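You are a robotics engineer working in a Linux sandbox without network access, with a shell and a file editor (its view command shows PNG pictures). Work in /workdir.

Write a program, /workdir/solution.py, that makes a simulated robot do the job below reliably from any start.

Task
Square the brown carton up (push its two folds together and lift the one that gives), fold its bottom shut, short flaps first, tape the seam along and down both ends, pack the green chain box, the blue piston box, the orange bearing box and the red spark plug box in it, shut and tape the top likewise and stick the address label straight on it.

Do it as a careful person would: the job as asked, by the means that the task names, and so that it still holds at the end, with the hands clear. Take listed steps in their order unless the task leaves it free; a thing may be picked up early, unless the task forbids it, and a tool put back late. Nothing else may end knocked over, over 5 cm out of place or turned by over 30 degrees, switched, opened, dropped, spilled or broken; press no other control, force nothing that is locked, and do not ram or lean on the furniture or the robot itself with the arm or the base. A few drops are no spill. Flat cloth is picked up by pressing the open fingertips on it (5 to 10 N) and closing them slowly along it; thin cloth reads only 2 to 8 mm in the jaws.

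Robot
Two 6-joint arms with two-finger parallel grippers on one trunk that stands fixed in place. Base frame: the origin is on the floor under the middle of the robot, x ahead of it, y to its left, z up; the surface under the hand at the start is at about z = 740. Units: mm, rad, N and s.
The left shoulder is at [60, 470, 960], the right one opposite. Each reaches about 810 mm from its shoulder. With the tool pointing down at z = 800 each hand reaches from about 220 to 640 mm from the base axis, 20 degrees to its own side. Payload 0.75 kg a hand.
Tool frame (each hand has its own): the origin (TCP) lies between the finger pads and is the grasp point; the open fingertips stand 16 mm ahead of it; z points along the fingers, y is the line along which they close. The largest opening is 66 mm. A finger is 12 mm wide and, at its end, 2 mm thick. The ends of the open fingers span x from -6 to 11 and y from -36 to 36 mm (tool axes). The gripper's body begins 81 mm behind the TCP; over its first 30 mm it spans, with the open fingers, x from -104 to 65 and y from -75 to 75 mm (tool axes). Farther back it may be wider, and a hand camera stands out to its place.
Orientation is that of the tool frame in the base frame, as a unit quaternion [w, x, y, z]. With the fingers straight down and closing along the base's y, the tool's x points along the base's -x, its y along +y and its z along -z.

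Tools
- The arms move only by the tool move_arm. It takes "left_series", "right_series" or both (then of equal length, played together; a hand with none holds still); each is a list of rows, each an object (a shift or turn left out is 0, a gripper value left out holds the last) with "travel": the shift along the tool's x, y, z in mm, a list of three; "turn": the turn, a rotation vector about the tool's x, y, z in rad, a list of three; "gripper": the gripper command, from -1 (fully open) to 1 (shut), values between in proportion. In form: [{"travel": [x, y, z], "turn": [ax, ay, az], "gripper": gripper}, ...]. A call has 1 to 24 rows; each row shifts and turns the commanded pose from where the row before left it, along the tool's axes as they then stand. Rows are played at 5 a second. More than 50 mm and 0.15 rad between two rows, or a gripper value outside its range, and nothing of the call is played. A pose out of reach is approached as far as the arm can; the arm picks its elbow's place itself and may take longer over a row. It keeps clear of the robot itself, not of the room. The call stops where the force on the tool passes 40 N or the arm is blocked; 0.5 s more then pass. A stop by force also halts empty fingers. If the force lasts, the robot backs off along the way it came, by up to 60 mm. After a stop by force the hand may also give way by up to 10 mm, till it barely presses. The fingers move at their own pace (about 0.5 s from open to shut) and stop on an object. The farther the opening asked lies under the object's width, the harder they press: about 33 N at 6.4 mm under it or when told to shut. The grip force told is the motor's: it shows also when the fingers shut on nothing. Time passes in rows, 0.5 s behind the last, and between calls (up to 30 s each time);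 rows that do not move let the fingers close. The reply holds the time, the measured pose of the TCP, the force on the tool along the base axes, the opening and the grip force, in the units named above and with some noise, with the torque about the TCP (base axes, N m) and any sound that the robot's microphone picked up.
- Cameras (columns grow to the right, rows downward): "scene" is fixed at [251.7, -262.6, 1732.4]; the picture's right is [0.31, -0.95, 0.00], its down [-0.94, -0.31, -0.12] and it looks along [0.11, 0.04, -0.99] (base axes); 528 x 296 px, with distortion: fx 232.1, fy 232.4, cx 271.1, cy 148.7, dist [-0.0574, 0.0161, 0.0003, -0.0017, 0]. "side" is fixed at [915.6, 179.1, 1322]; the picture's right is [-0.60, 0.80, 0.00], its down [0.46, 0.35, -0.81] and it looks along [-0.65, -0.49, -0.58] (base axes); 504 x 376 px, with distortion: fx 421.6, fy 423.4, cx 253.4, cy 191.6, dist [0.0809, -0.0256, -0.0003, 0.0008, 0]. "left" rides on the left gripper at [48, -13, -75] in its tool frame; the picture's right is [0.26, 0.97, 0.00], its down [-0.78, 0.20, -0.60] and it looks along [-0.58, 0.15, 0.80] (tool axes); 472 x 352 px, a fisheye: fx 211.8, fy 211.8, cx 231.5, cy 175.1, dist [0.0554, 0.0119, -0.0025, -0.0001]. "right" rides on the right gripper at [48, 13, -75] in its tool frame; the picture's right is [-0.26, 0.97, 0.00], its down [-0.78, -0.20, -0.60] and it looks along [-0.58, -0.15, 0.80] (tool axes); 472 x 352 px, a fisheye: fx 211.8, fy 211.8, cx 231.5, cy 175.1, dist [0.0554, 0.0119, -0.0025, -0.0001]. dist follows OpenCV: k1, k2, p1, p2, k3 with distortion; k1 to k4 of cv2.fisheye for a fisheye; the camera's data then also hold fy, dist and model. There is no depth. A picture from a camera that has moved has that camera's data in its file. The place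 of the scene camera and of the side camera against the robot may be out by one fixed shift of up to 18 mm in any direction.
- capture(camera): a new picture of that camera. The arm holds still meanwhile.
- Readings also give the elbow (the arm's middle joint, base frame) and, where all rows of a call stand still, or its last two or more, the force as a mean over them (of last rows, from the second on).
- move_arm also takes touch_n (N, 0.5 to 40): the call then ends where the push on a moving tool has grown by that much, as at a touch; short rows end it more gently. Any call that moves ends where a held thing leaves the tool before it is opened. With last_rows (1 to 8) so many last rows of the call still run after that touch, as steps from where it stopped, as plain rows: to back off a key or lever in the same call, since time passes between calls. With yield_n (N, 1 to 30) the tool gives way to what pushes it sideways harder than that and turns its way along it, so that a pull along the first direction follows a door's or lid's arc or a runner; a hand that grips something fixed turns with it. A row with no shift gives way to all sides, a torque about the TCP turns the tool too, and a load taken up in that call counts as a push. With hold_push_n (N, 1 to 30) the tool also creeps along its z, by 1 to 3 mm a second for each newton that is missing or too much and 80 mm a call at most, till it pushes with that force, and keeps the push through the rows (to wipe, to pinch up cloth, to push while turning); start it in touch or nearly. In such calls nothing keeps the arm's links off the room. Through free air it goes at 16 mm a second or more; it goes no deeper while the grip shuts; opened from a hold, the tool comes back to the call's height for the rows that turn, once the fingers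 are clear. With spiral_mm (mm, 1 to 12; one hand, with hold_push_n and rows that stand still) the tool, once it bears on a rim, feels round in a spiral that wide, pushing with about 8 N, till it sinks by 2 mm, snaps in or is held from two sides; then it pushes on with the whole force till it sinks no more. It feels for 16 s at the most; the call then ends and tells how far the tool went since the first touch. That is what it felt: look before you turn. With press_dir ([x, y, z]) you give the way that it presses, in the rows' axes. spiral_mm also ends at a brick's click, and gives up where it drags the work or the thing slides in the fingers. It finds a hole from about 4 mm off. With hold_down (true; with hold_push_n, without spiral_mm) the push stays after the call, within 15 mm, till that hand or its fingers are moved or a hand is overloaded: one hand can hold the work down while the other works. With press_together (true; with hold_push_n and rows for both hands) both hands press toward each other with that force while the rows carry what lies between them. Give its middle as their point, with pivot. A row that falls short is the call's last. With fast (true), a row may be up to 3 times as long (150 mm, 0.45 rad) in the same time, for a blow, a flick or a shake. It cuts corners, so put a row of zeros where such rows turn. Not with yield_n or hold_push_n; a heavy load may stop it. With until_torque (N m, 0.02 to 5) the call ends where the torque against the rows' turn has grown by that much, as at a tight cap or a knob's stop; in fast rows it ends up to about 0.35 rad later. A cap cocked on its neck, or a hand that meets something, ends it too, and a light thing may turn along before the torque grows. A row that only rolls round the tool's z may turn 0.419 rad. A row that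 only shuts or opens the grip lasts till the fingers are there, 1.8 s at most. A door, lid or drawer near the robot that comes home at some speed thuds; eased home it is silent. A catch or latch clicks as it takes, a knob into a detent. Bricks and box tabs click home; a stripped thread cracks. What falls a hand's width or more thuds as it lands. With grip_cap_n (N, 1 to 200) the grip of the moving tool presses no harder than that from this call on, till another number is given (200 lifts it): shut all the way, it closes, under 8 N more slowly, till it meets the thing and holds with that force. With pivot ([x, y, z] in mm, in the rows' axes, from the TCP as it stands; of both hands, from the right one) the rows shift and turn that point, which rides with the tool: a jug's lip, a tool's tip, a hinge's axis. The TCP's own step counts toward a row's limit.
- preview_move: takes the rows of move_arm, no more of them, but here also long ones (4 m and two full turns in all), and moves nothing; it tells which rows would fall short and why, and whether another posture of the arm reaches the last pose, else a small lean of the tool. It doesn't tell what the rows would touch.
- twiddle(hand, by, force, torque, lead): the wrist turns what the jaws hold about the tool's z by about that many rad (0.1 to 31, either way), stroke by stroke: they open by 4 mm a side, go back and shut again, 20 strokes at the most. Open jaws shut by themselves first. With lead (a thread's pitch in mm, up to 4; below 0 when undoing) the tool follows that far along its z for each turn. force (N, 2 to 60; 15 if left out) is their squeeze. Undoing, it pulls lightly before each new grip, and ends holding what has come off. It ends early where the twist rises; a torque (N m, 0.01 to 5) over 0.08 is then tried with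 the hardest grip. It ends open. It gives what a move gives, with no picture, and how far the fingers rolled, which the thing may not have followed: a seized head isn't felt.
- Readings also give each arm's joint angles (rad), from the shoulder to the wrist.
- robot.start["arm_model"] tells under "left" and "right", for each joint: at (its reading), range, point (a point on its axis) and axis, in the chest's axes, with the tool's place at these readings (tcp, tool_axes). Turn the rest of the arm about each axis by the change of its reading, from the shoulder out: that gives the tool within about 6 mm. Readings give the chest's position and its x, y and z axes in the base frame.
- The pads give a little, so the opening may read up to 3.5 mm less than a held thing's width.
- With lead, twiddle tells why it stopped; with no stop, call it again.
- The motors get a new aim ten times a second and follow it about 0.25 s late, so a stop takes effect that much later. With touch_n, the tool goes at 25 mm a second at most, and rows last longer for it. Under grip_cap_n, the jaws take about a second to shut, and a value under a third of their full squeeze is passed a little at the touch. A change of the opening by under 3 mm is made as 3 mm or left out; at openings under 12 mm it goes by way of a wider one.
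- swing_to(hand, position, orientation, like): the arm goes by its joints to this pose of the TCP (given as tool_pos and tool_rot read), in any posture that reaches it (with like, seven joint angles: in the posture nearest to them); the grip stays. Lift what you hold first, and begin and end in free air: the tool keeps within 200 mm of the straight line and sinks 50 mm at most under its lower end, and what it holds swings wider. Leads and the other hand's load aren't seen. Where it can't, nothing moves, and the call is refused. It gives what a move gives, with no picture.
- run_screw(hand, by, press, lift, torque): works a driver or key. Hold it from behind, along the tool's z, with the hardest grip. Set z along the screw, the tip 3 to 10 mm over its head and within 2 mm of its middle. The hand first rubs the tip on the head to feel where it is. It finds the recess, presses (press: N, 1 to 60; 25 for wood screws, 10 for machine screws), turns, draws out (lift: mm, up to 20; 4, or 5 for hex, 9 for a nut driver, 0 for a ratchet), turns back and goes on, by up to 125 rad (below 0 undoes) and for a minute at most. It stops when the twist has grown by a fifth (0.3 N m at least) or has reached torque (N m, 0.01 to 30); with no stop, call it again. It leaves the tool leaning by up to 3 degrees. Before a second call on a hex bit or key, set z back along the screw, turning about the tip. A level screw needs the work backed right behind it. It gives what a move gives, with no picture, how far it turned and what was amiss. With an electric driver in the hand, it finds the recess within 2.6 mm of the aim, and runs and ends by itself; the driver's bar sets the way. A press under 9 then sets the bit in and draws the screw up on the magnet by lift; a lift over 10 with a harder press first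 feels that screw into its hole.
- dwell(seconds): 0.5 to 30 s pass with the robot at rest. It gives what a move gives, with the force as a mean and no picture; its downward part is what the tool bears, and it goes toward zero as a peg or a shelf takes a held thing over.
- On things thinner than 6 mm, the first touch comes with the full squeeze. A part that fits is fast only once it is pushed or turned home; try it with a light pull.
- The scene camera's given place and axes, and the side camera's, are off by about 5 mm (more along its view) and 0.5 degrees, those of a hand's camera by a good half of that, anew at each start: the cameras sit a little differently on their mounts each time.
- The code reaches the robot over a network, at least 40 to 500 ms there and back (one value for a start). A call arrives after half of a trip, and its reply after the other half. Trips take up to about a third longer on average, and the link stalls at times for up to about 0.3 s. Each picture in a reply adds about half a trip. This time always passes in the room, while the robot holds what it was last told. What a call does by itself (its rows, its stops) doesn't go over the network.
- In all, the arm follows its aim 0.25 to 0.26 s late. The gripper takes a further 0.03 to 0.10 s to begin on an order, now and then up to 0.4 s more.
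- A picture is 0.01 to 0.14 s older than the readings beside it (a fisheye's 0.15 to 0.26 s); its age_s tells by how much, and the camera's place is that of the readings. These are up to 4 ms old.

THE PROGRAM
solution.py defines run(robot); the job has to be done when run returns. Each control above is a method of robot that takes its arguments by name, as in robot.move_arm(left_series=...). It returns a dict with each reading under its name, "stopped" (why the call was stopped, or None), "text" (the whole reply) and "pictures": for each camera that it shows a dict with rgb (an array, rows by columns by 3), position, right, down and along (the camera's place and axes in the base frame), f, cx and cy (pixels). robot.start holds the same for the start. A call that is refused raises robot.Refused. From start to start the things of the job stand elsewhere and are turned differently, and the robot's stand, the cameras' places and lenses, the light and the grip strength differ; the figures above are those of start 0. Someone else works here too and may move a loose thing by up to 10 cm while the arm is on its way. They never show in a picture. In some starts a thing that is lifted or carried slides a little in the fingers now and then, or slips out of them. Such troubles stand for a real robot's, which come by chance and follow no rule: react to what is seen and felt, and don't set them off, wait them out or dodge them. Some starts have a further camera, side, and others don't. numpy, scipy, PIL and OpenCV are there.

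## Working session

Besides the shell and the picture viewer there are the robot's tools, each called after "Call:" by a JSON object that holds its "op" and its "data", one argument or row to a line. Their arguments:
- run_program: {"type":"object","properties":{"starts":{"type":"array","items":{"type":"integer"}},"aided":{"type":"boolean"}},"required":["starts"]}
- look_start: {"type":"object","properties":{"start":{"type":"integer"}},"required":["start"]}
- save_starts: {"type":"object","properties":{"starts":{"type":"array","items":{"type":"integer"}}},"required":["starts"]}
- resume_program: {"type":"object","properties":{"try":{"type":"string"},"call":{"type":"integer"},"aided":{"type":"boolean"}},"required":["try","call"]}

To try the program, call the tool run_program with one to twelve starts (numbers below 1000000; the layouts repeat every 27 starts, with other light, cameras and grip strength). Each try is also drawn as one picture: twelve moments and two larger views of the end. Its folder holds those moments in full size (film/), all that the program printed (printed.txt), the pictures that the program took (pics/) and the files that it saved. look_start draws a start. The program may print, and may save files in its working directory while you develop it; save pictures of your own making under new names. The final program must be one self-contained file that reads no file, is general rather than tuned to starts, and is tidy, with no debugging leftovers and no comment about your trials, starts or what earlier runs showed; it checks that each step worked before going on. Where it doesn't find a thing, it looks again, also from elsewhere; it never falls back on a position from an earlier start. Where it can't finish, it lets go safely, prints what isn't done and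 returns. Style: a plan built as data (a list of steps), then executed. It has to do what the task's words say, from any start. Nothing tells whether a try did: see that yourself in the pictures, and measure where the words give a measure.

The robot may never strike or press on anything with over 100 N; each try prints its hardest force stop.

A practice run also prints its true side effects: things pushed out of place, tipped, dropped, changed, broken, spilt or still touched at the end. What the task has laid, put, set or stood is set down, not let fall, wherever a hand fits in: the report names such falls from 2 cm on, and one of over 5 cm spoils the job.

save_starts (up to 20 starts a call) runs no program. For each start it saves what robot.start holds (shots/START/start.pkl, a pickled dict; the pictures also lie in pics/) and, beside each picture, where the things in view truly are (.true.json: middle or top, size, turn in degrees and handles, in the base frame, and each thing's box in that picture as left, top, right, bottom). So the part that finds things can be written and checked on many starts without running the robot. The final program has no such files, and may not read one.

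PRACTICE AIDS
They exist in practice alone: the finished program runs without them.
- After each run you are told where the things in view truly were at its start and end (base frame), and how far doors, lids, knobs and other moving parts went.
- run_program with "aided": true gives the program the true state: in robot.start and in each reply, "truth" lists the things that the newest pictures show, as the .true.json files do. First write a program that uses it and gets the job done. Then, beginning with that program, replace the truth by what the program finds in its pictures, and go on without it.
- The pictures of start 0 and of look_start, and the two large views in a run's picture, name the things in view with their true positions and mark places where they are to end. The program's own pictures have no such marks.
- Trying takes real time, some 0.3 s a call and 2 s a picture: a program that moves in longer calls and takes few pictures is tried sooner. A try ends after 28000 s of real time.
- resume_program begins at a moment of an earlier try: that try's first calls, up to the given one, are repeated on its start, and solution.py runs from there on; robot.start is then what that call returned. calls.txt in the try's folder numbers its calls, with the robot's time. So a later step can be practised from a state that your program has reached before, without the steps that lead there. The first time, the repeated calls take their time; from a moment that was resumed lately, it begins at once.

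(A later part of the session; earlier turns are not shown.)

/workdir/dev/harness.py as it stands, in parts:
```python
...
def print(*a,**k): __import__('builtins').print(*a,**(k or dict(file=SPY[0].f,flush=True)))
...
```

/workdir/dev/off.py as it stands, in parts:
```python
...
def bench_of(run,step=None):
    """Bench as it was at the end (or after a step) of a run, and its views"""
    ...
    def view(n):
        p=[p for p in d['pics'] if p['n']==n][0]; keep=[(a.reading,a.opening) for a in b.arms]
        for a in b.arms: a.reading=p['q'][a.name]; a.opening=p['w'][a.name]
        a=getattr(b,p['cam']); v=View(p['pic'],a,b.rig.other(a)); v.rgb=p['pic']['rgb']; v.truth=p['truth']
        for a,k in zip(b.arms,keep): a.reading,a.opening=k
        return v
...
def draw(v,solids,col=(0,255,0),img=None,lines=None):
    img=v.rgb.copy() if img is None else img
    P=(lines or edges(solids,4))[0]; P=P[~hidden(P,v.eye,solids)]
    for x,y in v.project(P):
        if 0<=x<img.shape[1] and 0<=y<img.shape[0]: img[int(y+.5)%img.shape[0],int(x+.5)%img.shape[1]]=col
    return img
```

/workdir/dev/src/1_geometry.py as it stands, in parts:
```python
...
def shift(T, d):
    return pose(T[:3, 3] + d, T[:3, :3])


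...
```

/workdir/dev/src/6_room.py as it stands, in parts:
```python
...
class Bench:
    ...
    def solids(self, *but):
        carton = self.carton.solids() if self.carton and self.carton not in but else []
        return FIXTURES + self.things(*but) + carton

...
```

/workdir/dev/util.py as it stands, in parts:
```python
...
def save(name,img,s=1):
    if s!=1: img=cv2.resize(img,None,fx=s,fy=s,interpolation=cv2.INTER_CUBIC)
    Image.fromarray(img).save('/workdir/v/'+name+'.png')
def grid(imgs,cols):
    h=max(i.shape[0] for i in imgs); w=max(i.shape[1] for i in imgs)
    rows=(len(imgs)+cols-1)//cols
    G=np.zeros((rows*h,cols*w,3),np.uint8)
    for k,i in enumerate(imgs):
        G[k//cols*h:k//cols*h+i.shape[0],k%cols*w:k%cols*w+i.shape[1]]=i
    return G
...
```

```bash
cd /workdir; sed -n 400,740p dev/src/7_*.py
```

```text
def fold_long_flaps(bench):
    stroke(bench, SHUTTING, long=True)
    bench.locate(replace(bench.carton, shear=90).varied(long=(10, 35, 45, 52, 60)))
    require(bench.carton.long > 30, "the long flaps did not fold over")


# ---------------------------------------------------------------- steps: taping

GUN_GRASP = pose((-52, -18, 29), axes(-Z, x=X))
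GUN_HANGING = pose((-65.4, -20.3, 25.3), ry(-50) @ axes(-Z, x=X))  # the tool, once the handle rests on the palm
ROLLER = np.array([141.5, -50.5, 29])

# The roller's course: its place along the seam and over the rim, the gun's slope, and the push along and upward.
HOVER = [(-128, 28, -12, 0, 0)]
FAR_END = [[(-135, -28, -12, 0, 0), (-116, -28, -12, 0, 0), (-96, -24, -12, 6, 1)], [(-96, 8, -12, 6, 2)]]
FAR_CORNER = [(-100, 24, -12, 4, 2), (-106, 40, -12, 0, 1), (-96, 40, -10, 0, 0)]
SEAM = [[(-96, 20, -10, 0, -7)], [(-55, 18, -3, 2, -7)], [(-15, 18, 0, 2, -7)], [(25, 18, 0, 2, -7)]]
NEAR_CORNER = [[(55, 18, 10, 1, -7), (86, 18, 25, 0, -7)], [(86, 17, 50, 0, -7), (86, 16, 72, 0, -8)],
               [(110, 16, 74, 0, -7)]]
NEAR_END = [[(128, 14, 76, 0, 0), (128, 7, 76, 0, 0)], [(118, 7, 76, 0, 0), (106, 10, 76, -5, 0)],
            [(106, -14, 76, -5, 0)]]
CUTTING = [[(112, -16, 55, -4, 0), (116, -24, 35, -4, 0), (130, -30, 25, 0, 0)],
           [(170, -20, 25, 0, 0), (185, 70, 20, 0, 0)]]


def take_gun(bench):
    arm, gun = bench.right, bench.gun
    if arm in bench.held:
        return

    def room(grasp):
        return ease(arm, [back(gun.pose @ grasp, distance) for distance in (280, 130, 0)], FIXTURES, OPEN)
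    grasps = [GUN_GRASP @ pose(R=rz(twist)) for twist in (0, -4, 4, -8, 8, -12, 12)]
    grasp = approach(bench, arm, gun, lambda: best(grasps, room, 7, "take the tape gun"), 130)
    T = gun.pose @ grasp
    bench.move({arm: [back(T, 50), T]}, step=14)
    bench.grip({arm: 0})
    require(17 < arm.width < 26, "the hand did not get the tape gun")
    bench.gun_place = gun.pose if bench.gun_place is None else bench.gun_place
    held = inverse(GUN_HANGING)
    bench.held[arm] = gun
    arm.load = Load(filling(gun.solids(held)), 3.5, apply(held, (20, -5, 29)), apply(held, ROLLER))
    bench.slide({arm: 280 * Z}, step=15, settle=3)
    require(17 < arm.width < 26, "the tape gun slipped out of the hand")


def rolling(carton, rows, side=0):
    """The right hand's aims for rows of the roller's course."""
    aims = []
    for x, z, slope, along, upward in rows:
        handle = Z * cos(slope) + carton.along * sin(slope)
        R = axes(carton.across, x=-handle)
        aims.append(Aim(pose(carton.point(x, side, z) - R @ ROLLER, R) @ GUN_HANGING,
                        along * carton.along + upward * Z))
    return aims


def seam_in(view, carton):
    """The shut carton, shifted and turned onto the seam that a view from its end shows, bare or under tape."""
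    poses = [carton.pose @ pose(y * Y, rz(turn)) for y, turn in product(np.arange(-16, 17), np.arange(-9, 9.5, 0.5))]

    def along(kind, y):
        line = [(x, y, carton.rim + 6) for x in range(-70, 96, 5)]
        return sample(view.looks(kind), view.project(np.array([apply(T, line) for T in poses]))).mean(1)
    band = along("orange", -21) + along("orange", 21) - along("orange", -27) - along("orange", 27)
    return replace(carton, pose=poses[(along("crack", 0) + band / 2).argmax()])


def steer(bench):
    """The left hand's camera sees the seam and the roller: returns the track that brings the one over the other."""
    view, arm = bench.rig.look(bench.left), bench.right
    carton = seam_in(view, bench.carton)
    x, y, z = apply(inverse(carton.pose) @ arm.at, arm.load.nose)
    sides = np.arange(-70, 71)
    grid = apply(carton.pose, [[(x, side, z + rise) for side in sides] for rise in range(-4, 24, 2)])
    band = np.r_[-np.ones(12), np.ones(47), -np.ones(12)] / 47
    scores = np.convolve(sample(view.looks("orange"), view.project(grid)).mean(0), band, "same")
    print('      steer x%.0f z%.0f model %.0f seen %.0f k%.2f seam'%(x,z-carton.rim,y,sides[scores.argmax()],scores.max()),(inverse(bench.carton.pose)@carton.pose)[1,3].round(1),round(bearing(carton.along)-bearing(bench.carton.along),1))
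    require(scores.max() > 0.25, "the tape gun's roller is not to be seen")
    return replace(carton, pose=shift(carton.pose, (y - sides[scores.argmax()]) * carton.across))


def tape_seam(bench):
    """Runs the tape up the far end, along the seam and down the near end, while the left hand holds the carton."""
    left, right = bench.arms
    carton, sounds = bench.carton, bench.rig.sounds

    def on_seam(x, z, force=0):
        return Aim(tip(carton.point(x, 0, z), leaning(carton.along, 42), x=carton.along), -force * Z)

    def aside(toward):
        return [Aim(tip(carton.point(-30, y, z), leaning(toward, 50), x=-toward), -force * Z)
                for y, z, force in ((-80, 50, 0), (-50, 30, 0), (-50, 6, 0), (-50, 6, 15))]
    pressing = best([aside(rz(swing) @ -carton.across) for swing in (25, 32, 39, 46, 53)],
                    lambda way: ease(left, way, FIXTURES), what="hold the carton")
    bench.travel({left: on_seam(70, 90)}, OPEN)
    bench.move({left: [on_seam(70, 50), on_seam(70, 25, 10)]}, step=10, settle=0)
    bench.move({left: on_seam(70, 8, 18)}, {left: 50}, step=6)
    require(left.miss[2] < 12, "the long flaps did not go down")
    bench.carton = carton = replace(carton, long=90, short=90)
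    bench.travel({right: rolling(carton, HOVER)})
    bench.move({right: rolling(steer(bench), HOVER)})
    track = steer(bench)
    sounds.clear()
    for leg in FAR_END:
        bench.move({right: rolling(track, leg)}, step=8)
    require("rip" in sounds, "the tape did not take on the far end")
    for leg in [FAR_CORNER, *SEAM]:
        bench.move({right: rolling(track, leg)}, step=8)
        track = steer(bench)
    bench.move({left: on_seam(85, 35)}, step=10, settle=0)
    bench.slide({left: 20 * carton.along - 120 * carton.across}, grips={left: 0}, step=25, settle=0)
    bench.travel({left: pressing[0]}, 0)
    bench.move({left: pressing[1:]})
    for leg in NEAR_CORNER + NEAR_END:
        bench.move({right: rolling(track, leg, -3)}, step=8)
    for leg in CUTTING:
        bench.move({right: rolling(track, leg)}, step=12)
    bench.move({left: pressing[0]}, step=15, settle=0)
    bench.rest(left)


def return_gun(bench):
    arm, gun, home = bench.right, bench.gun, bench.gun_place

    def lowering(place):
        """The gun's nose meets the table first, and then its handle comes down."""
        return [shift(place @ about((140, 0, 0), ry(35 * (1 - k))) @ between(GUN_HANGING, GUN_GRASP, k),
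                      3 * k * Z - 6 * place[:3, 0]) for k in np.linspace(0, 1, 5)]
    take_gun(bench)
    places = [home @ pose(R=rz(twist)) for twist in (0, -4, 4, -8, 8, -12, 12)]
    place = best(places, lambda T: ease(arm, lowering(T), FIXTURES, load=Load()), 7, "put the tape gun down")
    way = lowering(place)
    bench.travel({arm: shift(way[0], 110 * Z)})
    bench.move({arm: way[0]}, step=15)
    arm.load = arm.load._replace(weight=0)
    bench.move({arm: way[1:]})
    release(bench, arm, OPEN)
    gun.pose = place
    bench.slide({arm: 130 * Z}, step=22)
    bench.confirm(gun, [bench.rig.look(arm)])
    far, turn = apart(home, gun.pose)
    require(far < 32 and turn < 0.4, "the tape gun does not lie where it was")


def inspect_tape(bench):
    """Looks at the carton from both ends, and makes sure that the tape runs along the seam and down the ends."""
    carton = bench.carton
    views = [view for arm, end in ((bench.right, -1), (bench.left, 1))
             for view in bench.observe(carton.point(end * 100, 0, 0), [arm], 150, bearing(end * carton.along))]
    bench.carton = carton = likeliest(views, [carton], 25, 8)[0]
    parts = {"the far end": ([(-104, z) for z in range(-28, -5, 3)], views[:1]),
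             "the seam": ([(x, 6) for x in range(-92, 93, 4)], views),
             "the near end": ([(104, z) for z in range(-28, -5, 3)], views[1:])}
    tape_cover(views, carton)
    for name, (course, seeing) in parts.items():
        grid = np.array([[carton.point(x, y, z) for y in range(-16, 17, 2)] for x, z in course])
        cover = np.max([sample(view.looks("orange"), view.project(grid)).mean(1) for view in seeing], 0)
        require(np.sum(cover < 0.3) < 2, "tape is missing on " + name)


# ---------------------------------------------------------------- steps: turning over, packing and labelling

def turn_over(bench):
    """Clamps the carton between a fingertip and two, lifts it and rolls it upright about the clamp."""
    left, right = bench.arms
    bench.locate([bench.carton], 25, 8)
    start = shift(bench.carton.pose, 106 * Z)
    high, end = shift(bench.station, 185 * Z) @ pose(R=rz(20)), shift(bench.station, 68 * Z)

    def roller(frame, roll, lead, gap=0):
        Q, slope = ry(-roll - lead), 30 * cos(roll)
        return frame @ tip((0, 74 + gap, 0), Q @ (-Y * cos(slope) - Z * sin(slope)), y=Q @ X)

    def room(lead):
        stages = [(start, 0), *[(high, roll) for roll in range(0, 181, 30)], (end, 180)]
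        return ease(right, [roller(frame, roll, lead) for frame, roll in stages], FIXTURES, 60)
    lead = best((10, 18, 26), room, what="turn the carton over")

    def hands(frame, roll, force=0, gap=0):
        across, toward = frame[:3, 1], heading(90)
        pivot = tip(apply(frame, (0, -74 - gap, 0)), leaning(toward, 55), x=toward)
        return Aim(pivot, force * across), Aim(roller(frame, roll, lead, gap), -force * across)

    def go(*stages, **manner):
        bench.move(dict(zip(bench.arms, map(list, zip(*[hands(*stage) for stage in stages])))), **manner)

    def clamped():
        span = apply(right.at, 16 * Z) - apply(left.at, 16 * Z)
        return abs(norm(span) - 148) < 14
    first = hands(shift(start, 15 * Z), 0, gap=45)
    left.opening = 0
    bench.travel({left: first[0]}, 0)
    bench.travel({right: first[1]}, 60)
    go((start, 0, 0, 20), (start, 0), (start, 0, 10), step=10, settle=2)
    go((shift(start, 60 * Z), 0, 10), (high, 0, 10), step=10)
    require(clamped(), "the hands did not get the carton between them")
    go(*[(high, roll, 10) for roll in range(15, 181, 15)], step=10)
    require(clamped(), "the carton slipped out from between the hands")
    go((shift(end, 50 * Z), 180, 10), (end, 180, 10), step=10)
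    go((end, 180, 0), (shift(end, 10 * Z), 180, 0, 40), step=12, settle=0)
    bench.locate(Carton(bench.station, rim=ON_BOTTOM).varied(shear=(86, 90, 94)), 25, 8)


def push_carton(bench, offset):
    """Pushes the open carton, from inside, to stand at an offset from the station."""
    arm = bench.right
    for _ in range(3):
        carton, target = bench.carton, shift(bench.station, offset)
        if norm(carton.pose[:3, 3] - target[:3, 3]) < 14 and apart(carton.pose, target)[1] < 0.12:
            return
        side = np.sign((target[:3, 3] - carton.pose[:3, 3]) @ carton.across)

        def course(sense):
            def hand(T, y, z):
                return T @ tip((0, side * y, z), leaning(-side * Y, 6), x=sense * Y)
            return [hand(carton.pose, 57, 175), hand(carton.pose, 57, 78), hand(carton.pose, 66, 78),
                    hand(target, 66, 78), hand(target, 57, 78), hand(target, 57, 175)]
        way = best([course(side), course(-side)], lambda way: ease(arm, way, bench.solids(carton), OPEN))
        bench.travel({arm: way[0]}, OPEN)
        bench.move({arm: way[1:3]}, step=14, settle=0)
        bench.move({arm: way[3:5]}, step=9)
        bench.move({arm: way[5]}, step=20, settle=0)
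        bench.locate([replace(carton, pose=target)], 25, 8)
    raise Trouble("the carton did not go where it was pushed")


def pack(bench, name, turns, x, offset, floor):
    """Sets a box into the carton, its middle at x, with the tool's x axis at one of these turns."""
    arm, box = bench.right, bench.boxes[name]

    def taking(T):
        options = list(holds(box, 0, offset))
        rates = [room_to_take(bench, arm, box, T @ hold) for hold in options]
        near = [abs(wrap(bearing((T @ hold)[:3, 0]) - bearing(arm.shoulder - T[:3, 3]))) for hold in options]
        return max(zip(rates, options, near), key=lambda option: min(option[0], 12) - option[2] / 100)[:2]

    def hold():
        room, grasp = taking(box.pose)
        require(room > 0, "the %s has come to lie out of reach" % name)
        return grasp

    def handy(T):
        column = np.vstack([filling(box.solids(shift(T, rise * Z)), 14) for rise in (50, 90, 130)])
        return min(taking(T)[0], gaps(column, bench.carton.solids()).min() - 6)
    if handy(box.pose) < 8:
        relay(bench, box, bench.station[:3, 3] + 60 * Y, lambda T: handy(T) > 14)
    pick(bench, arm, box, hold)
    carton, height = bench.carton, box.grasp[2, 3]
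    options = [carton.pose @ pose((x, 0, floor + height + 3) - offset * heading(turn), axes(-Z, x=heading(turn)))
               for turn in turns]
    T = min((T for T in options if arm.solve(T) is not None), key=lambda T: np.abs(arm.solve(T) - arm.aim).sum())
    above = pose((*T[:2, 3], TABLE + 185 + height), T[:3, :3])
    bench.travel({arm: above})
    bench.move({arm: T})
    require(abs(arm.width - width_of(box)) < 5, "the %s slipped out of the hand" % name)
    require(arm.miss[2] < 10, "the %s did not go down into its place" % name)
    release(bench, arm, width_of(box) + 10)
    bench.loose.remove(box)
    bench.move({arm: shift(above, -15 * Z)}, step=16, settle=0)
    bench.rig.look(arm)


def stick_label(bench):
    """Draws the label off its feeder with the left hand and lays it on the carton, where the right presses it on."""
    left, right = bench.arms
    label = bench.label
    bench.locate([bench.carton], 25, 8)
    carton = bench.carton

    def laying(grasp, x, z):
        return pose(carton.point(x, 0, z), carton.pose[:3, :3] @ rz(180) @ ry(-10) @ grasp[:3, :3])

    def dab(x, z, force=0):
        return Aim(tip(carton.point(x, 0, z), leaning(-carton.along, 15), x=carton.along), -force * Z)

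    def room(grasp):
        T = label.pose @ grasp
        return min(ease(left, [back(T, 90), T], bench.solids(label), 24),
                   ease(left, [laying(grasp, 54, 80), laying(grasp, 54, 12)], bench.solids(carton), 0))
    while not bench.confirm(label, bench.observe(apply(label.pose, (-20, 0, 75)), [left], 130)):
        pass
    grasps = [pose((-57, 0, 77), rz(swing) @ axes(X * cos(30) - Z * sin(30), y=sense * Z))
              for swing in (0, -15, 15, -30) for sense in (1, -1)]
    grasp = best(grasps, room, what="take the label")
    T, inward = label.pose @ grasp, label.pose[:3, 0]
    bench.travel({left: back(T, 90)}, OPEN)
    require(replace(label).find([bench.rig.look(left)], 25), "the label is no longer where it was")
    bench.move({left: shift(T, 3 * Z - 50 * inward)}, {left: 24}, step=15)
    bench.move({left: T}, step=10)
    bench.grip({left: 0})
    bench.move({left: [shift(T, rise * Z - out * inward) for rise, out in ((15, 30), (75, 90), (150, 90))]}, step=8)
    bench.rig.look(left)
    bench.travel({left: laying(grasp, 54, 86)})
    bench.rig.look(left)
    bench.move({left: laying(grasp, 54, 12)}, step=8)
    bench.travel({right: dab(-35, 56)}, 45)
    bench.rig.look(right)
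    bench.move({right: [dab(-35, 6), dab(-35, 6, 8)]}, step=10, settle=3)
    bench.grip({left: 12})
    bench.move({left: laying(grasp, 94, 18)}, step=6, settle=0)
    bench.slide({left: 40 * carton.along + 80 * Z}, step=20, settle=0)
    bench.rest(left)
    for x in (-50, -15, 10, 30, 48):
        bench.move({right: [shift(right.goal, 14 * Z), dab(x, 20), dab(x, 6, 8)]}, step=10, settle=2)
    bench.slide({right: 60 * Z}, step=20, settle=0)
    bench.locate([carton], 25, 8)


def clear_hands(bench):
    bench.rest(*bench.arms)


# ---------------------------------------------------------------- steps: recovering

def withdraw(bench):
    """After a mishap: notes what has left the hands, lets go of card, backs off and puts a held box down."""
    for arm, thing in list(bench.held.items()):
        if arm.width < 10:
            thing.pose = on_table(*apply(arm.at, arm.load.balls[:, :3].mean(0))[:2], thing.turn)
            release(bench, arm, 30)
    bench.move({arm: arm.at for arm in bench.arms}, settle=0)
    bench.grip({arm: min(OPEN, arm.width + 20) for arm in bench.arms if arm not in bench.held})
    for arm in bench.arms:
        T = arm.goal
        home = unit((arm.shoulder - T[:3, 3]) * [1, 1, 0])
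        ways = [shift(T, rise * Z + out * home) for rise, out in ((90, 0), (90, 30), (60, 40), (30, 50))]
        way = next((way for way in ways if ease(arm, [T, way], FIXTURES[1:]) > -1), None)
        if way is not None and T[2, 3] < TABLE + 300 + 150 * (arm in bench.held):
            bench.move({arm: way}, step=15, settle=0)
    bench.rest(*[arm for arm in bench.arms if arm not in bench.held])
    for box in [thing for thing in bench.held.values() if thing is not bench.gun]:
        relay(bench, box, box.place, lambda T: True)


def refind_carton(bench):
    if bench.carton:
        bench.locate([bench.carton], 25, 8, [arm for arm in bench.arms[::-1] if arm not in bench.held])
```

```bash
cd /workdir; cat dev/sum; ls runs | tail -12; grep -v '^#' runs/065_start55/log.txt | cut -c1-220 | head -70
```

```text
#!/usr/bin/env python
"""sum <run prefix>: one block per try: troubles, covers, last step"""
import glob,sys,re
for d in sorted(glob.glob('/workdir/runs/%s*'%sys.argv[1]),key=lambda d:int(d.split('start')[1])):
    L=open(d+'/log.txt').read().split('\n'); n=int(d.split('start')[1]); out=[]; step=''; ks=[]; t=''
    for i,l in enumerate(L):
        if l.startswith('=='): step=l[3:]
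        m=re.match(r'#(\d+) (\d+)s',l)
        if m: t=m.group(0)
        if l.startswith('!!') or l.startswith('Could not back') or l.startswith('Could not find the carton again') or 'Error' in l: out.append('  %s [%s] %s'%(t,step[:26],re.sub(r"TROUBLE Trouble|\[.*",'',l)[:130]))
        if 'cover' in l: out.append(l)
        if 'thud' in l: out.append('  %s thud [%s]'%(t,step[:26]))
        m=re.search(r' k(0\.\d+) \d',l)
        if m: ks.append(float(m.group(1)))
    print('%s (L%d) end %s %s | k %s'%(d.split('/')[-1],n%27,t,step,sorted(ks)[:3])); print('\n'.join(out))
061_start19
062_start19
063_start19
064_start19
065_start54
065_start55
065_start57
065_start60
065_start63
065_start67
065_start70
065_start74
== find the things (0 min)
   find tape gun True 2.38 [ 406. -558.] 8 err [ 7.2 12.7] 2.6
   find address label True 1.86 [497. 119.] 12 err [-7.1 11.1] 1.7
   find flat carton True 0.90 [ 438. -177.] -85 err [-3.9  8.8] 1.6
   find green chain box True 1.53 [334.  -7.] 19 err [-4.8  6.8] 1.2
   find blue piston box True 1.17 [266. 132.] 51 err [-7.5  7.1] 0.7
   find orange bearing box True 0.97 [528. -21.] 70 err [-4.7 11.8] 2.5
   find red spark plug box True 1.27 [376. 158.] 17 err [-8.2  8.7] 1.3
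   T#19 pic12 BB:0 BT:0 BW:178 FB:0 FT:0 LB:0 LT:0 LW:2 | carton [442, -186, 742] y-87.0 t0 | inside [397, -188, 813] y-87.0 tNone
   -> resume at 20
== clear a place to work (2 min)
   find green chain box True 1.73 [335.  -6.] 19 err [-4.4  8.3] 0.9
   T#31 pic14 BB:0 BT:0 BW:178 FB:0 FT:0 LB:0 LT:0 LW:2 | carton [442, -186, 742] y-87.0 t0 | inside [397, -188, 813] y-87.0 tNone
   -> resume at 32
== bring the flat carton within reach (2 min)
   find flat carton True 0.43 [ 442. -180.] -87 err [0.1 6. ] -0.4
   find flat carton True 0.77 [ 402. -160.] -86 err [-4.1  8.6] 1.9
   T#43 pic19 BB:0 BT:0 BW:178 FB:0 FT:0 LB:0 LT:0 LW:2 | carton [406, -169, 742] y-88.0 t0 | inside [361, -171, 813] y-88.0 tNone
   -> resume at 44
== square the carton up (3 min)
   locate [ 527. -203.  787.] y-86 shear 39 short 0 long 0 k0.40 1.0s err [-4. 13.  0.] 1.2
   T#56 pic21 BB:0 BT:0 BW:141 FB:0 LB:0 LT:0 LW:38 RB:0 RW:38 | carton [406, -169, 742] y-87.0 t0 | inside [361, -171, 813] y-87.0 tNone
   T#57 pic22 BB:0 BT:0 BW:141 FB:0 LB:0 LT:0 LW:38 RB:0 RW:38 | carton [406, -169, 742] y-87.0 t0 | inside [361, -171, 813] y-87.0 tNone
   -> resume at 58
== stand it on its top flaps (4 min)
   locate [ 366. -215.  740.] y-91 shear 43 short 0 long 0 k0.52 1.2s err [-3.  8.  0.] 1.1
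   T#70 pic24 BB:0 BW:138 FB:0 FT:1 LB:0 LT:-1 LW:41 RB:-1 RW:41 | carton [321, -170, 861] y-92.0 t90 | inside [392, -173, 906] y-92.0 tNone
   T#71 pic25 BB:0 BW:138 FB:0 FT:1 LB:0 LT:-1 LW:41 RB:-1 RW:41 | carton [321, -170, 861] y-92.0 t90 | inside [392, -173, 906] y-92.0 tNone
   -> resume at 72
== bend it past square (4 min)
   locate [ 411. -165.  740.] y-90 shear 90 short 0 long 0 k0.43 1.3s err [17.  3.  0.] 1.7
   T#83 pic27 BB:0 BW:91 FB:0 FT:1 LB:-1 LT:-1 LW:88 RB:0 RW:88 | carton [322, -168, 861] y-92.0 t90 | inside [393, -170, 906] y-92.0 tNone
   T#84 pic28 BB:0 BW:91 FB:0 FT:1 LB:-1 LT:-1 LW:88 RB:0 RW:88 | carton [322, -168, 861] y-92.0 t90 | inside [393, -170, 906] y-92.0 tNone
   -> resume at 85
== carry it to the work place (5 min)
!! TROUBLE Trouble('the hand did not get the flap') ['carry_to_station:require(1 < arm.width < 6, "the hand did not get t']
   T#89 pic29 BB:0 BT:0 BW:94 FB:54 FT:13 LB:-1 LW:85 RB:0 RW:85 | carton [294, -167, 858] y-92.0 t85 | inside [361, -169, 909] y-92.0 tNone
Could not carry it to the work place: the hand did not get the flap.
   locate [ 388. -167.  740.] y-95 shear 90 short 0 long 0 k0.37 0.3s err [-1.  7.  0.] -4.0
   T#98 pic32 BB:0 BT:0 BW:96 FB:23 FT:4 LB:-1 LT:-1 LW:83 RB:0 RW:83 | carton [318, -167, 861] y-91.0 t90
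== carry it to the work place (5 min)
!! TROUBLE Trouble('the hand did not get the flap') ['carry_to_station:require(1 < arm.width < 6, "the hand did not get t']
   T#102 pic33 BB:0 BT:1 BW:96 FB:27 FT:4 LB:-1 LT:-1 LW:83 RB:0 RW:83 | carton [320, -167, 861] y-91.0 t90
Could not carry it to the work place: the hand did not get the flap.
   locate [ 391. -173.  740.] y-91 shear 90 short 0 long 0 k0.39 0.3s err [-1. -5.  0.] 0.2
   T#111 pic36 BB:0 BW:96 FB:27 FT:4 LB:-1 LT:-1 LW:83 RB:0 RW:83 | carton [320, -167, 861] y-91.0 t90 | inside [391, -169, 906] y-91.0 tNone
== carry it to the work place (6 min)
!! TROUBLE Trouble('the hand did not get the flap') ['carry_to_station:require(1 < arm.width < 6, "the hand did not get t']
   T#115 pic37 BB:0 BW:96 FB:27 FT:3 LB:-1 LW:83 RB:0 RT:-1 RW:83 | carton [321, -167, 861] y-91.0 t90 | inside [392, -169, 906] y-91.0 tNone
Could not carry it to the work place: the hand did not get the flap.
```

```bash
cd /workdir; cat dev/util.py dev/off.py; cat dev/dry2.py
```

```text
import pickle, json, numpy as np, cv2
from PIL import Image
def load(n): return pickle.load(open(f'/workdir/shots/{n}/start.pkl','rb'))
def truth(n):
    import glob
    d={}
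    for f in glob.glob(f'/workdir/shots/{n}/pics/*.true.json'):
        for t in json.load(open(f))['things']: d.setdefault(t['name'],t)
    return d
def save(name,img,s=1):
    if s!=1: img=cv2.resize(img,None,fx=s,fy=s,interpolation=cv2.INTER_CUBIC)
    Image.fromarray(img).save('/workdir/v/'+name+'.png')
def grid(imgs,cols):
    h=max(i.shape[0] for i in imgs); w=max(i.shape[1] for i in imgs)
    rows=(len(imgs)+cols-1)//cols
    G=np.zeros((rows*h,cols*w,3),np.uint8)
    for k,i in enumerate(imgs):
        G[k//cols*h:k//cols*h+i.shape[0],k%cols*w:k%cols*w+i.shape[1]]=i
    return G
import glob,sys
def last(): return sorted(glob.glob('/workdir/runs/*'))[-1]
def dump(run=None): return pickle.load(open((run or last())+'/dump.pkl','rb'))
def show(name='a',cols=3,s=1,sel=None,run=None,cam=None,crop=None,flip=False):
    P=dump(run)['pics']; idx=[i for i in (range(len(P)) if sel is None else sel) if cam is None or P[i]['cam'] in cam]
    ims=[]
    for i in idx:
        im=P[i]['pic']['rgb'].copy()
        if flip and P[i]['cam'] in ('left','right'): im=im[::-1,::-1].copy()
        if crop: im=im[crop[1]:crop[3],crop[0]:crop[2]].copy()
        if s!=1: im=cv2.resize(im,None,fx=s,fy=s,interpolation=cv2.INTER_CUBIC if s>1 else cv2.INTER_AREA)
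        cv2.putText(im,'%d %s'%(i,P[i]['name']),(3,14),0,0.5,(255,255,0),1); ims.append(im)
    save(name,grid(ims,cols))
"""offline helpers: rebuild views from a dump"""
import glob,sys,time,util
exec(''.join(open(f).read() for f in sorted(glob.glob('/workdir/dev/src/*.py'))))
np.set_printoptions(suppress=True,precision=1,linewidth=200)
def replay(run,sel=None):
    d=util.dump(run); A={h:Arm(h,d['start']) for h in ('left','right')}; V=[]; tr=util.truth(int(run.split('start')[1])%27)
    for p in d['pics']:
        if p['cam'] in A and (sel is None or len(V)<sel):
            tr.update(p['truth'])
            for h in A: A[h].reading=p['q'][h]
            V.append(View(p['pic'],A[p['cam']],A['left' if p['cam']=='right' else 'right']))
            V[-1].rgb=p['pic']['rgb']
    return list(A.values()),V,tr
def composite(V,z,step=1.5,x=(150,850),y=(-700,450)):
    g=level_grid(x,y,z,step); S=0;W=1e-6
    for v in V:
        px=v.project(g); w=v.shows(px)*(300/norm(g-v.pose[:3,3]))**6; S=S+sample(v.rgb.astype(np.float32),px)*w[...,None]; W=W+w
    return (S/W[...,None]).astype(np.uint8)[::-1,::-1].copy()
import re
def bench_of(run,step=None):
    """Bench as it was at the end (or after a step) of a run, and its views"""
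    import pickle
    H=open('/workdir/dev/harness.py').read(); exec(H[H.index('def _enc'):H.index('def key_of')],globals())
    run=run if run.startswith('/') else '/workdir/runs/'+run
    d=util.dump(run)
    class R: start=d['start']; Refused=Exception
    b=Bench(R); st=d['state']
    if step: st=[s for s in pickle.load(open(run+'/snaps.pkl','rb'))['snaps'] if step in s['done']][0]['state']
    restore(b,st); b.d=d
    def view(n):
        p=[p for p in d['pics'] if p['n']==n][0]; keep=[(a.reading,a.opening) for a in b.arms]
        for a in b.arms: a.reading=p['q'][a.name]; a.opening=p['w'][a.name]
        a=getattr(b,p['cam']); v=View(p['pic'],a,b.rig.other(a)); v.rgb=p['pic']['rgb']; v.truth=p['truth']
        for a,k in zip(b.arms,keep): a.reading,a.opening=k
        return v
    b.view=view
    return b
def draw(v,solids,col=(0,255,0),img=None,lines=None):
    img=v.rgb.copy() if img is None else img
    P=(lines or edges(solids,4))[0]; P=P[~hidden(P,v.eye,solids)]
    for x,y in v.project(P):
        if 0<=x<img.shape[1] and 0<=y<img.shape[0]: img[int(y+.5)%img.shape[0],int(x+.5)%img.shape[1]]=col
    return img
"""kinematic dry run of the whole plan on the 27 layouts"""
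import glob,sys,time,util,traceback,pickle
for f in sorted(glob.glob('/workdir/dev/src/*.py')): exec(compile(open(f).read(),f,'exec'))
np.set_printoptions(suppress=True,precision=1,linewidth=200)
LAY=pickle.load(open('/workdir/dev/lay.pkl','rb'))
class R: pass
S={}; VERB=False; EXTRA=0
def send(self,tracks,grips):
    b=S['b']; S['rows']+=len(next(iter(tracks.values())))-1+4
    n=len(next(iter(tracks.values())))
    for i in range(1,n):
        B={a:a.balls(tracks[a][i][0] if a in tracks else a.aim) for a in self.arms}
        c=clearance(*B.values())
        if c<S['arms'][0] and 'bend' not in S['step']: S['arms']=(c,S['step'])
        for a in tracks:
            nl=len(a.load.balls); body=B[a][TIPS:len(B[a])-nl]
            g=gaps(body,FIXTURES+b.things(b.flat)).min()
            if g<S['room'][0]: S['room']=(g,S['step'],a.name)
            r=REACH-norm(back(a.forward(tracks[a][i][0]),HAND)[:3,3]-a.shoulder); r=min(r,150*a.slack(tracks[a][i][0]),150*a.slack(tracks[a][i][3]))
            S['res'][S['step']+a.name[0]]=min(r,S['res'].get(S['step']+a.name[0],99))
    for a,t in tracks.items():
        a.aim,a.sense,a.push,a.order,a.command=t[-1]; a.reading=a.aim.copy()
        if a in grips:
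            a.width=grips[a]
            if grips[a]==0:
                a.width=22 if 'gun' in S['step'] else 2.5
                for x in b.boxes.values():
                    if x in b.loose and norm(x.place-a.at[:3,3])<45: a.width=width_of(x)
    self.sounds.append('rip')
Rig.send=send; Rig.look=lambda s,a:V(); Arm.learn=lambda s:None
Thing.find=lambda s,*a,**k:True
likeliest=lambda v,c,r,t:(c[len(c)//2],1)
steer=lambda b:b.carton
sample=lambda im,px:np.ones(px.shape[:-1])
tape_cover=lambda v,c:None
class V:
    looks=lambda s,k:None
    project=lambda s,p:p[...,:2]
def survey(b):
    b.sweep(); L=S['L']
    for t in b.loose+[b.leaflet]: t.pose=L[t.name]
    b.edge=L['edge']; b.edge+=EXTRA; b.station=station_at(b.edge)
    g=level_grid((max(b.edge+40,230),620),(-340,360),TABLE,20); b.spots=g[g[...,1]<max(190,max(t.place[1] for t in b.boxes.values())-10)]
    if len(sys.argv)>2: b.station=eval(sys.argv[2])
_relay=relay
def relay(b,box,*a):
    p=box.place; _relay(b,box,*a); S['notes'].append('%s:%s>%s'%(S['step'][:4],box.name[0],box.place[:2].round().astype(int)))
def one(n):
    r=R(); r.start=util.load(n); b=Bench(r); S.update(b=b,L=LAY[n],rows=0,arms=(99,''),room=(99,'',''),res={},notes=[]); t=time.time()
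    for st in PLAN:
        S['step']=st.what; f=b.flat.pose
        try: (survey if st is PLAN[0] else st.action)(b,*st.arguments)
        except Trouble as e:
            S['notes'].append('FAIL %s: %s @%s'%(st.what,e,[x.name+':%d'%x.lineno for x in traceback.extract_tb(e.__traceback__)][1:-1])); break
        if st.action is position_carton: S['notes'].append('flat %s %.0f>%s %.0f'%(f[:2,3].round(),bearing(f[:3,0]),b.flat.place[:2].round(),b.flat.turn))
    print(n,'e%d'%b.edge,'%ds/%.0fs'%(S['rows']/5,time.time()-t),'arms %.0f %.16s'%S['arms'] if S['arms'][0]<8 else '','room %.0f %.16s %.1s'%S['room'] if S['room'][0]<5 else '',{k[:16]+k[-1]:int(v) for k,v in S['res'].items() if v<6} or '',*[x for x in S['notes'] if 'FAIL' in x or VERB],flush=True)
if __name__=='__main__':
    from multiprocessing import Pool
    Pool(2).map(one,eval(sys.argv[1]),1)
```

```bash
cd /workdir/dev; cat > /tmp/a.py <<'E'
from off import *
b=bench_of('065_start55','bend it')
P=b.d['pics']
print([(i,p['n'],p['cam']) for i,p in enumerate(P)][20:32])
ims=[]
for p in P[25:27]:
    v=b.view(p['n']); ims.append(draw(v,b.carton.solids()))
    T=replace(b.carton,pose=shift(b.carton.pose,[-19,0,0])); ims.append(draw(v,T.solids(),(255,0,0)))
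util.save('a',util.grid(ims,2),1.7)
E
python /tmp/a.py
```

```text
Traceback (most recent call last):
  File "/tmp/a.py", line 1, in <module>
    from off import *
ModuleNotFoundError: No module named 'off'
```

View /workdir/v/a.png

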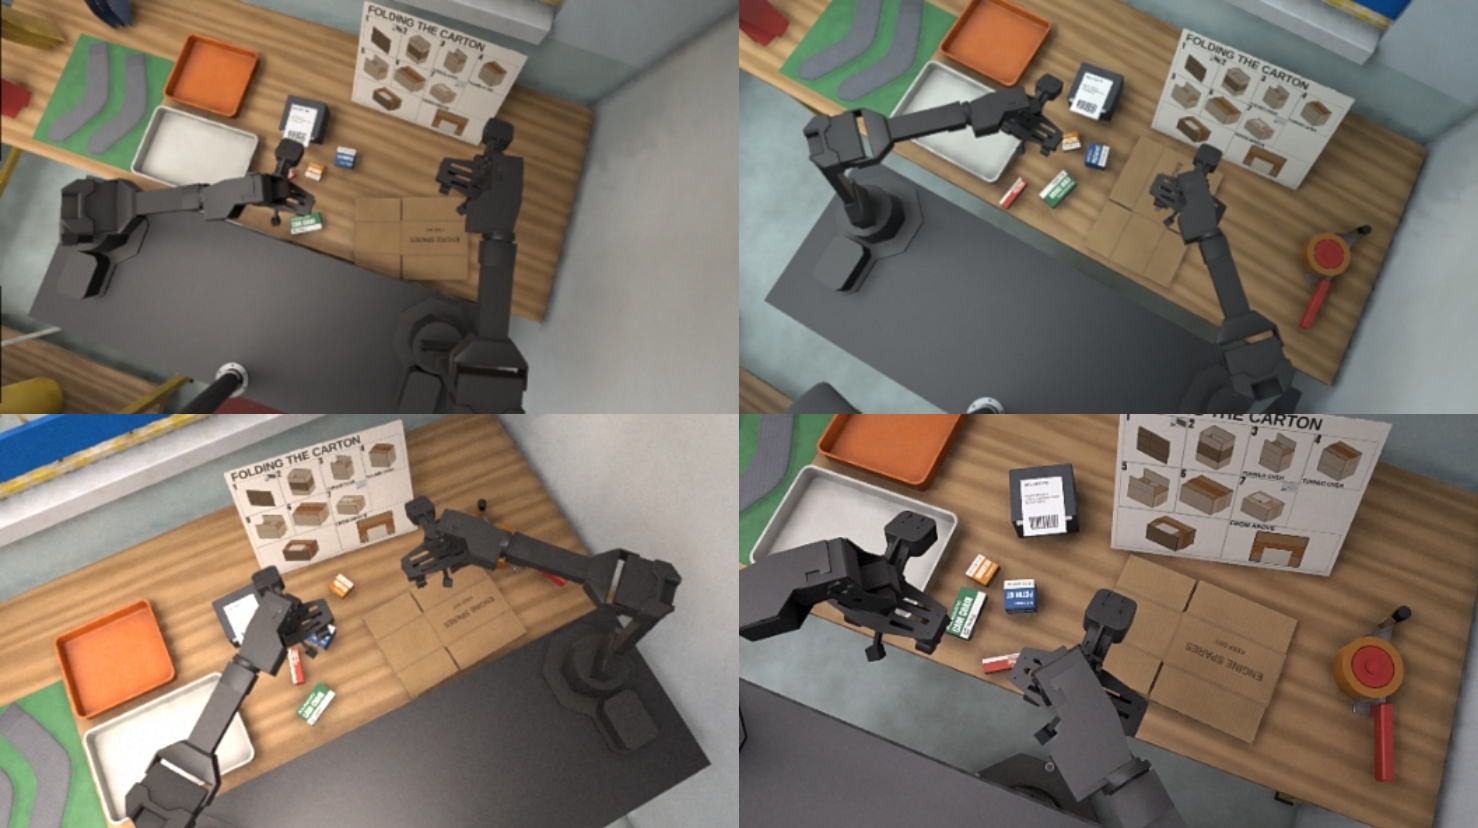

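```bash
cd /workdir/dev; cat > /workdir/dev/py <<'E'
#!/bin/bash
PYTHONPATH=/workdir/dev exec python "$@"
E
chmod +x py; ./py /tmp/a.py
```

```text
Traceback (most recent call last):
  File "/tmp/a.py", line 1, in <module>
    from off import *
  File "/workdir/dev/off.py", line 2, in <module>
    import glob,sys,time,util
  File "/workdir/dev/util.py", line 1, in <module>
    import pickle, json, numpy as np, cv2
ModuleNotFoundError: No module named 'cv2'
```

View /workdir/v/a.png

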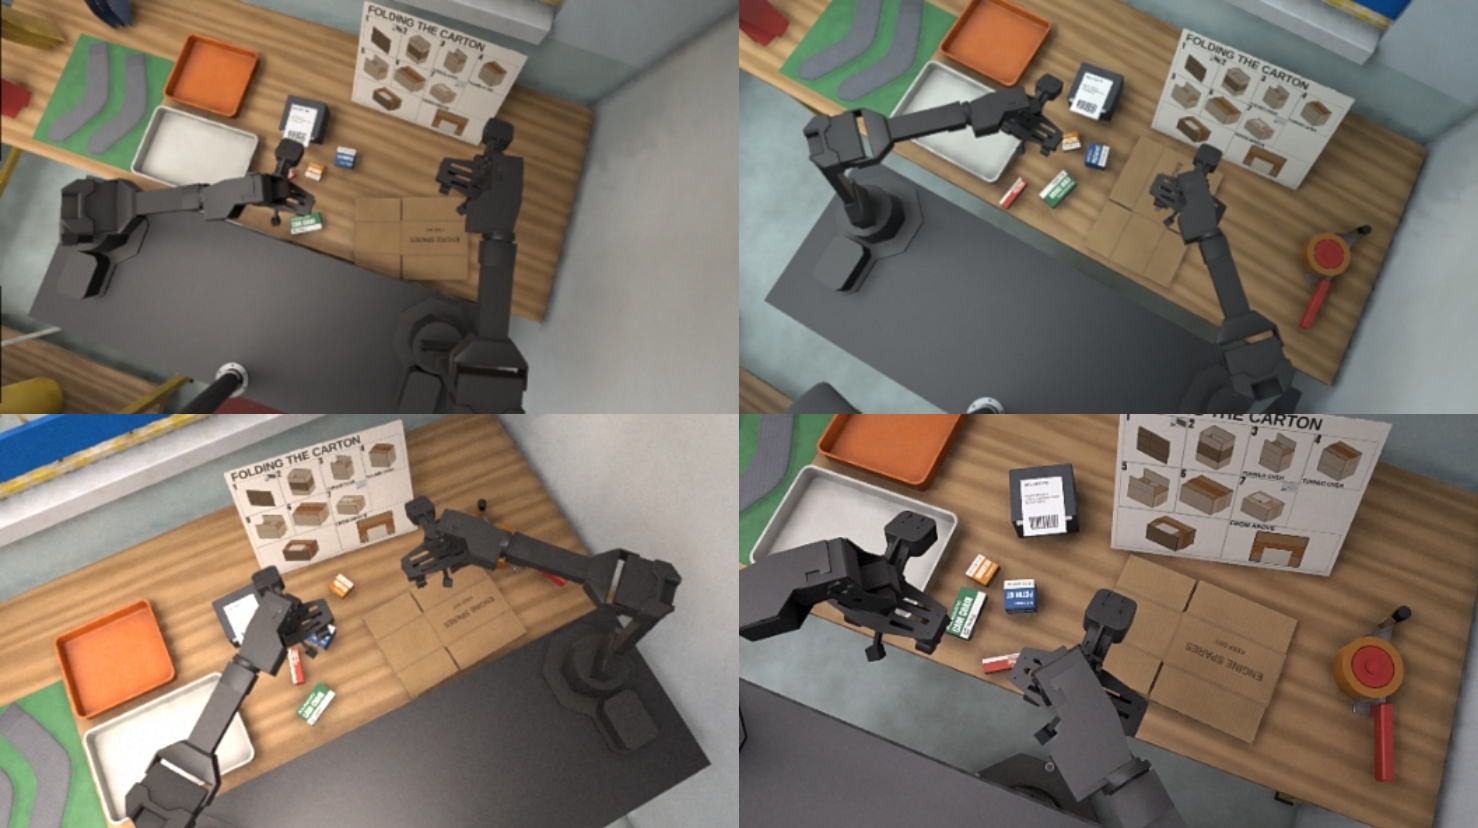

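```bash
cd /workdir/dev; cat > /workdir/dev/py <<'E'
#!/bin/bash
PYTHONPATH=$PYTHONPATH:/workdir/dev exec python "$@"
E
rm /workdir/v/a.png; ./py /tmp/a.py; ls -la /workdir/v/a.png
```

```text
[(20, 55, 'right'), (21, 56, 'left'), (22, 57, 'scene'), (23, 69, 'right'), (24, 70, 'left'), (25, 71, 'scene'), (26, 82, 'right'), (27, 83, 'left'), (28, 84, 'scene'), (29, 89, 'scene'), (30, 90, 'side'), (31, 97, 'right')]Traceback (most recent call last):
  File "/tmp/a.py", line 7, in <module>
    v=b.view(p['n']); ims.append(draw(v,b.carton.solids()))
  File "/workdir/dev/off.py", line 33, in view
    a=getattr(b,p['cam']); v=View(p['pic'],a,b.rig.other(a)); v.rgb=p['pic']['rgb']; v.truth=p['truth']
AttributeError: 'Bench' object has no attribute 'scene'
ls: cannot access '/workdir/v/a.png': No such file or directory
```

```bash
cd /workdir/dev; sed -i 's/P\[25:27\]/P[26:28]/' /tmp/a.py; ./py /tmp/a.py
```

```text
[(20, 55, 'right'), (21, 56, 'left'), (22, 57, 'scene'), (23, 69, 'right'), (24, 70, 'left'), (25, 71, 'scene'), (26, 82, 'right'), (27, 83, 'left'), (28, 84, 'scene'), (29, 89, 'scene'), (30, 90, 'side'), (31, 97, 'right')]
```

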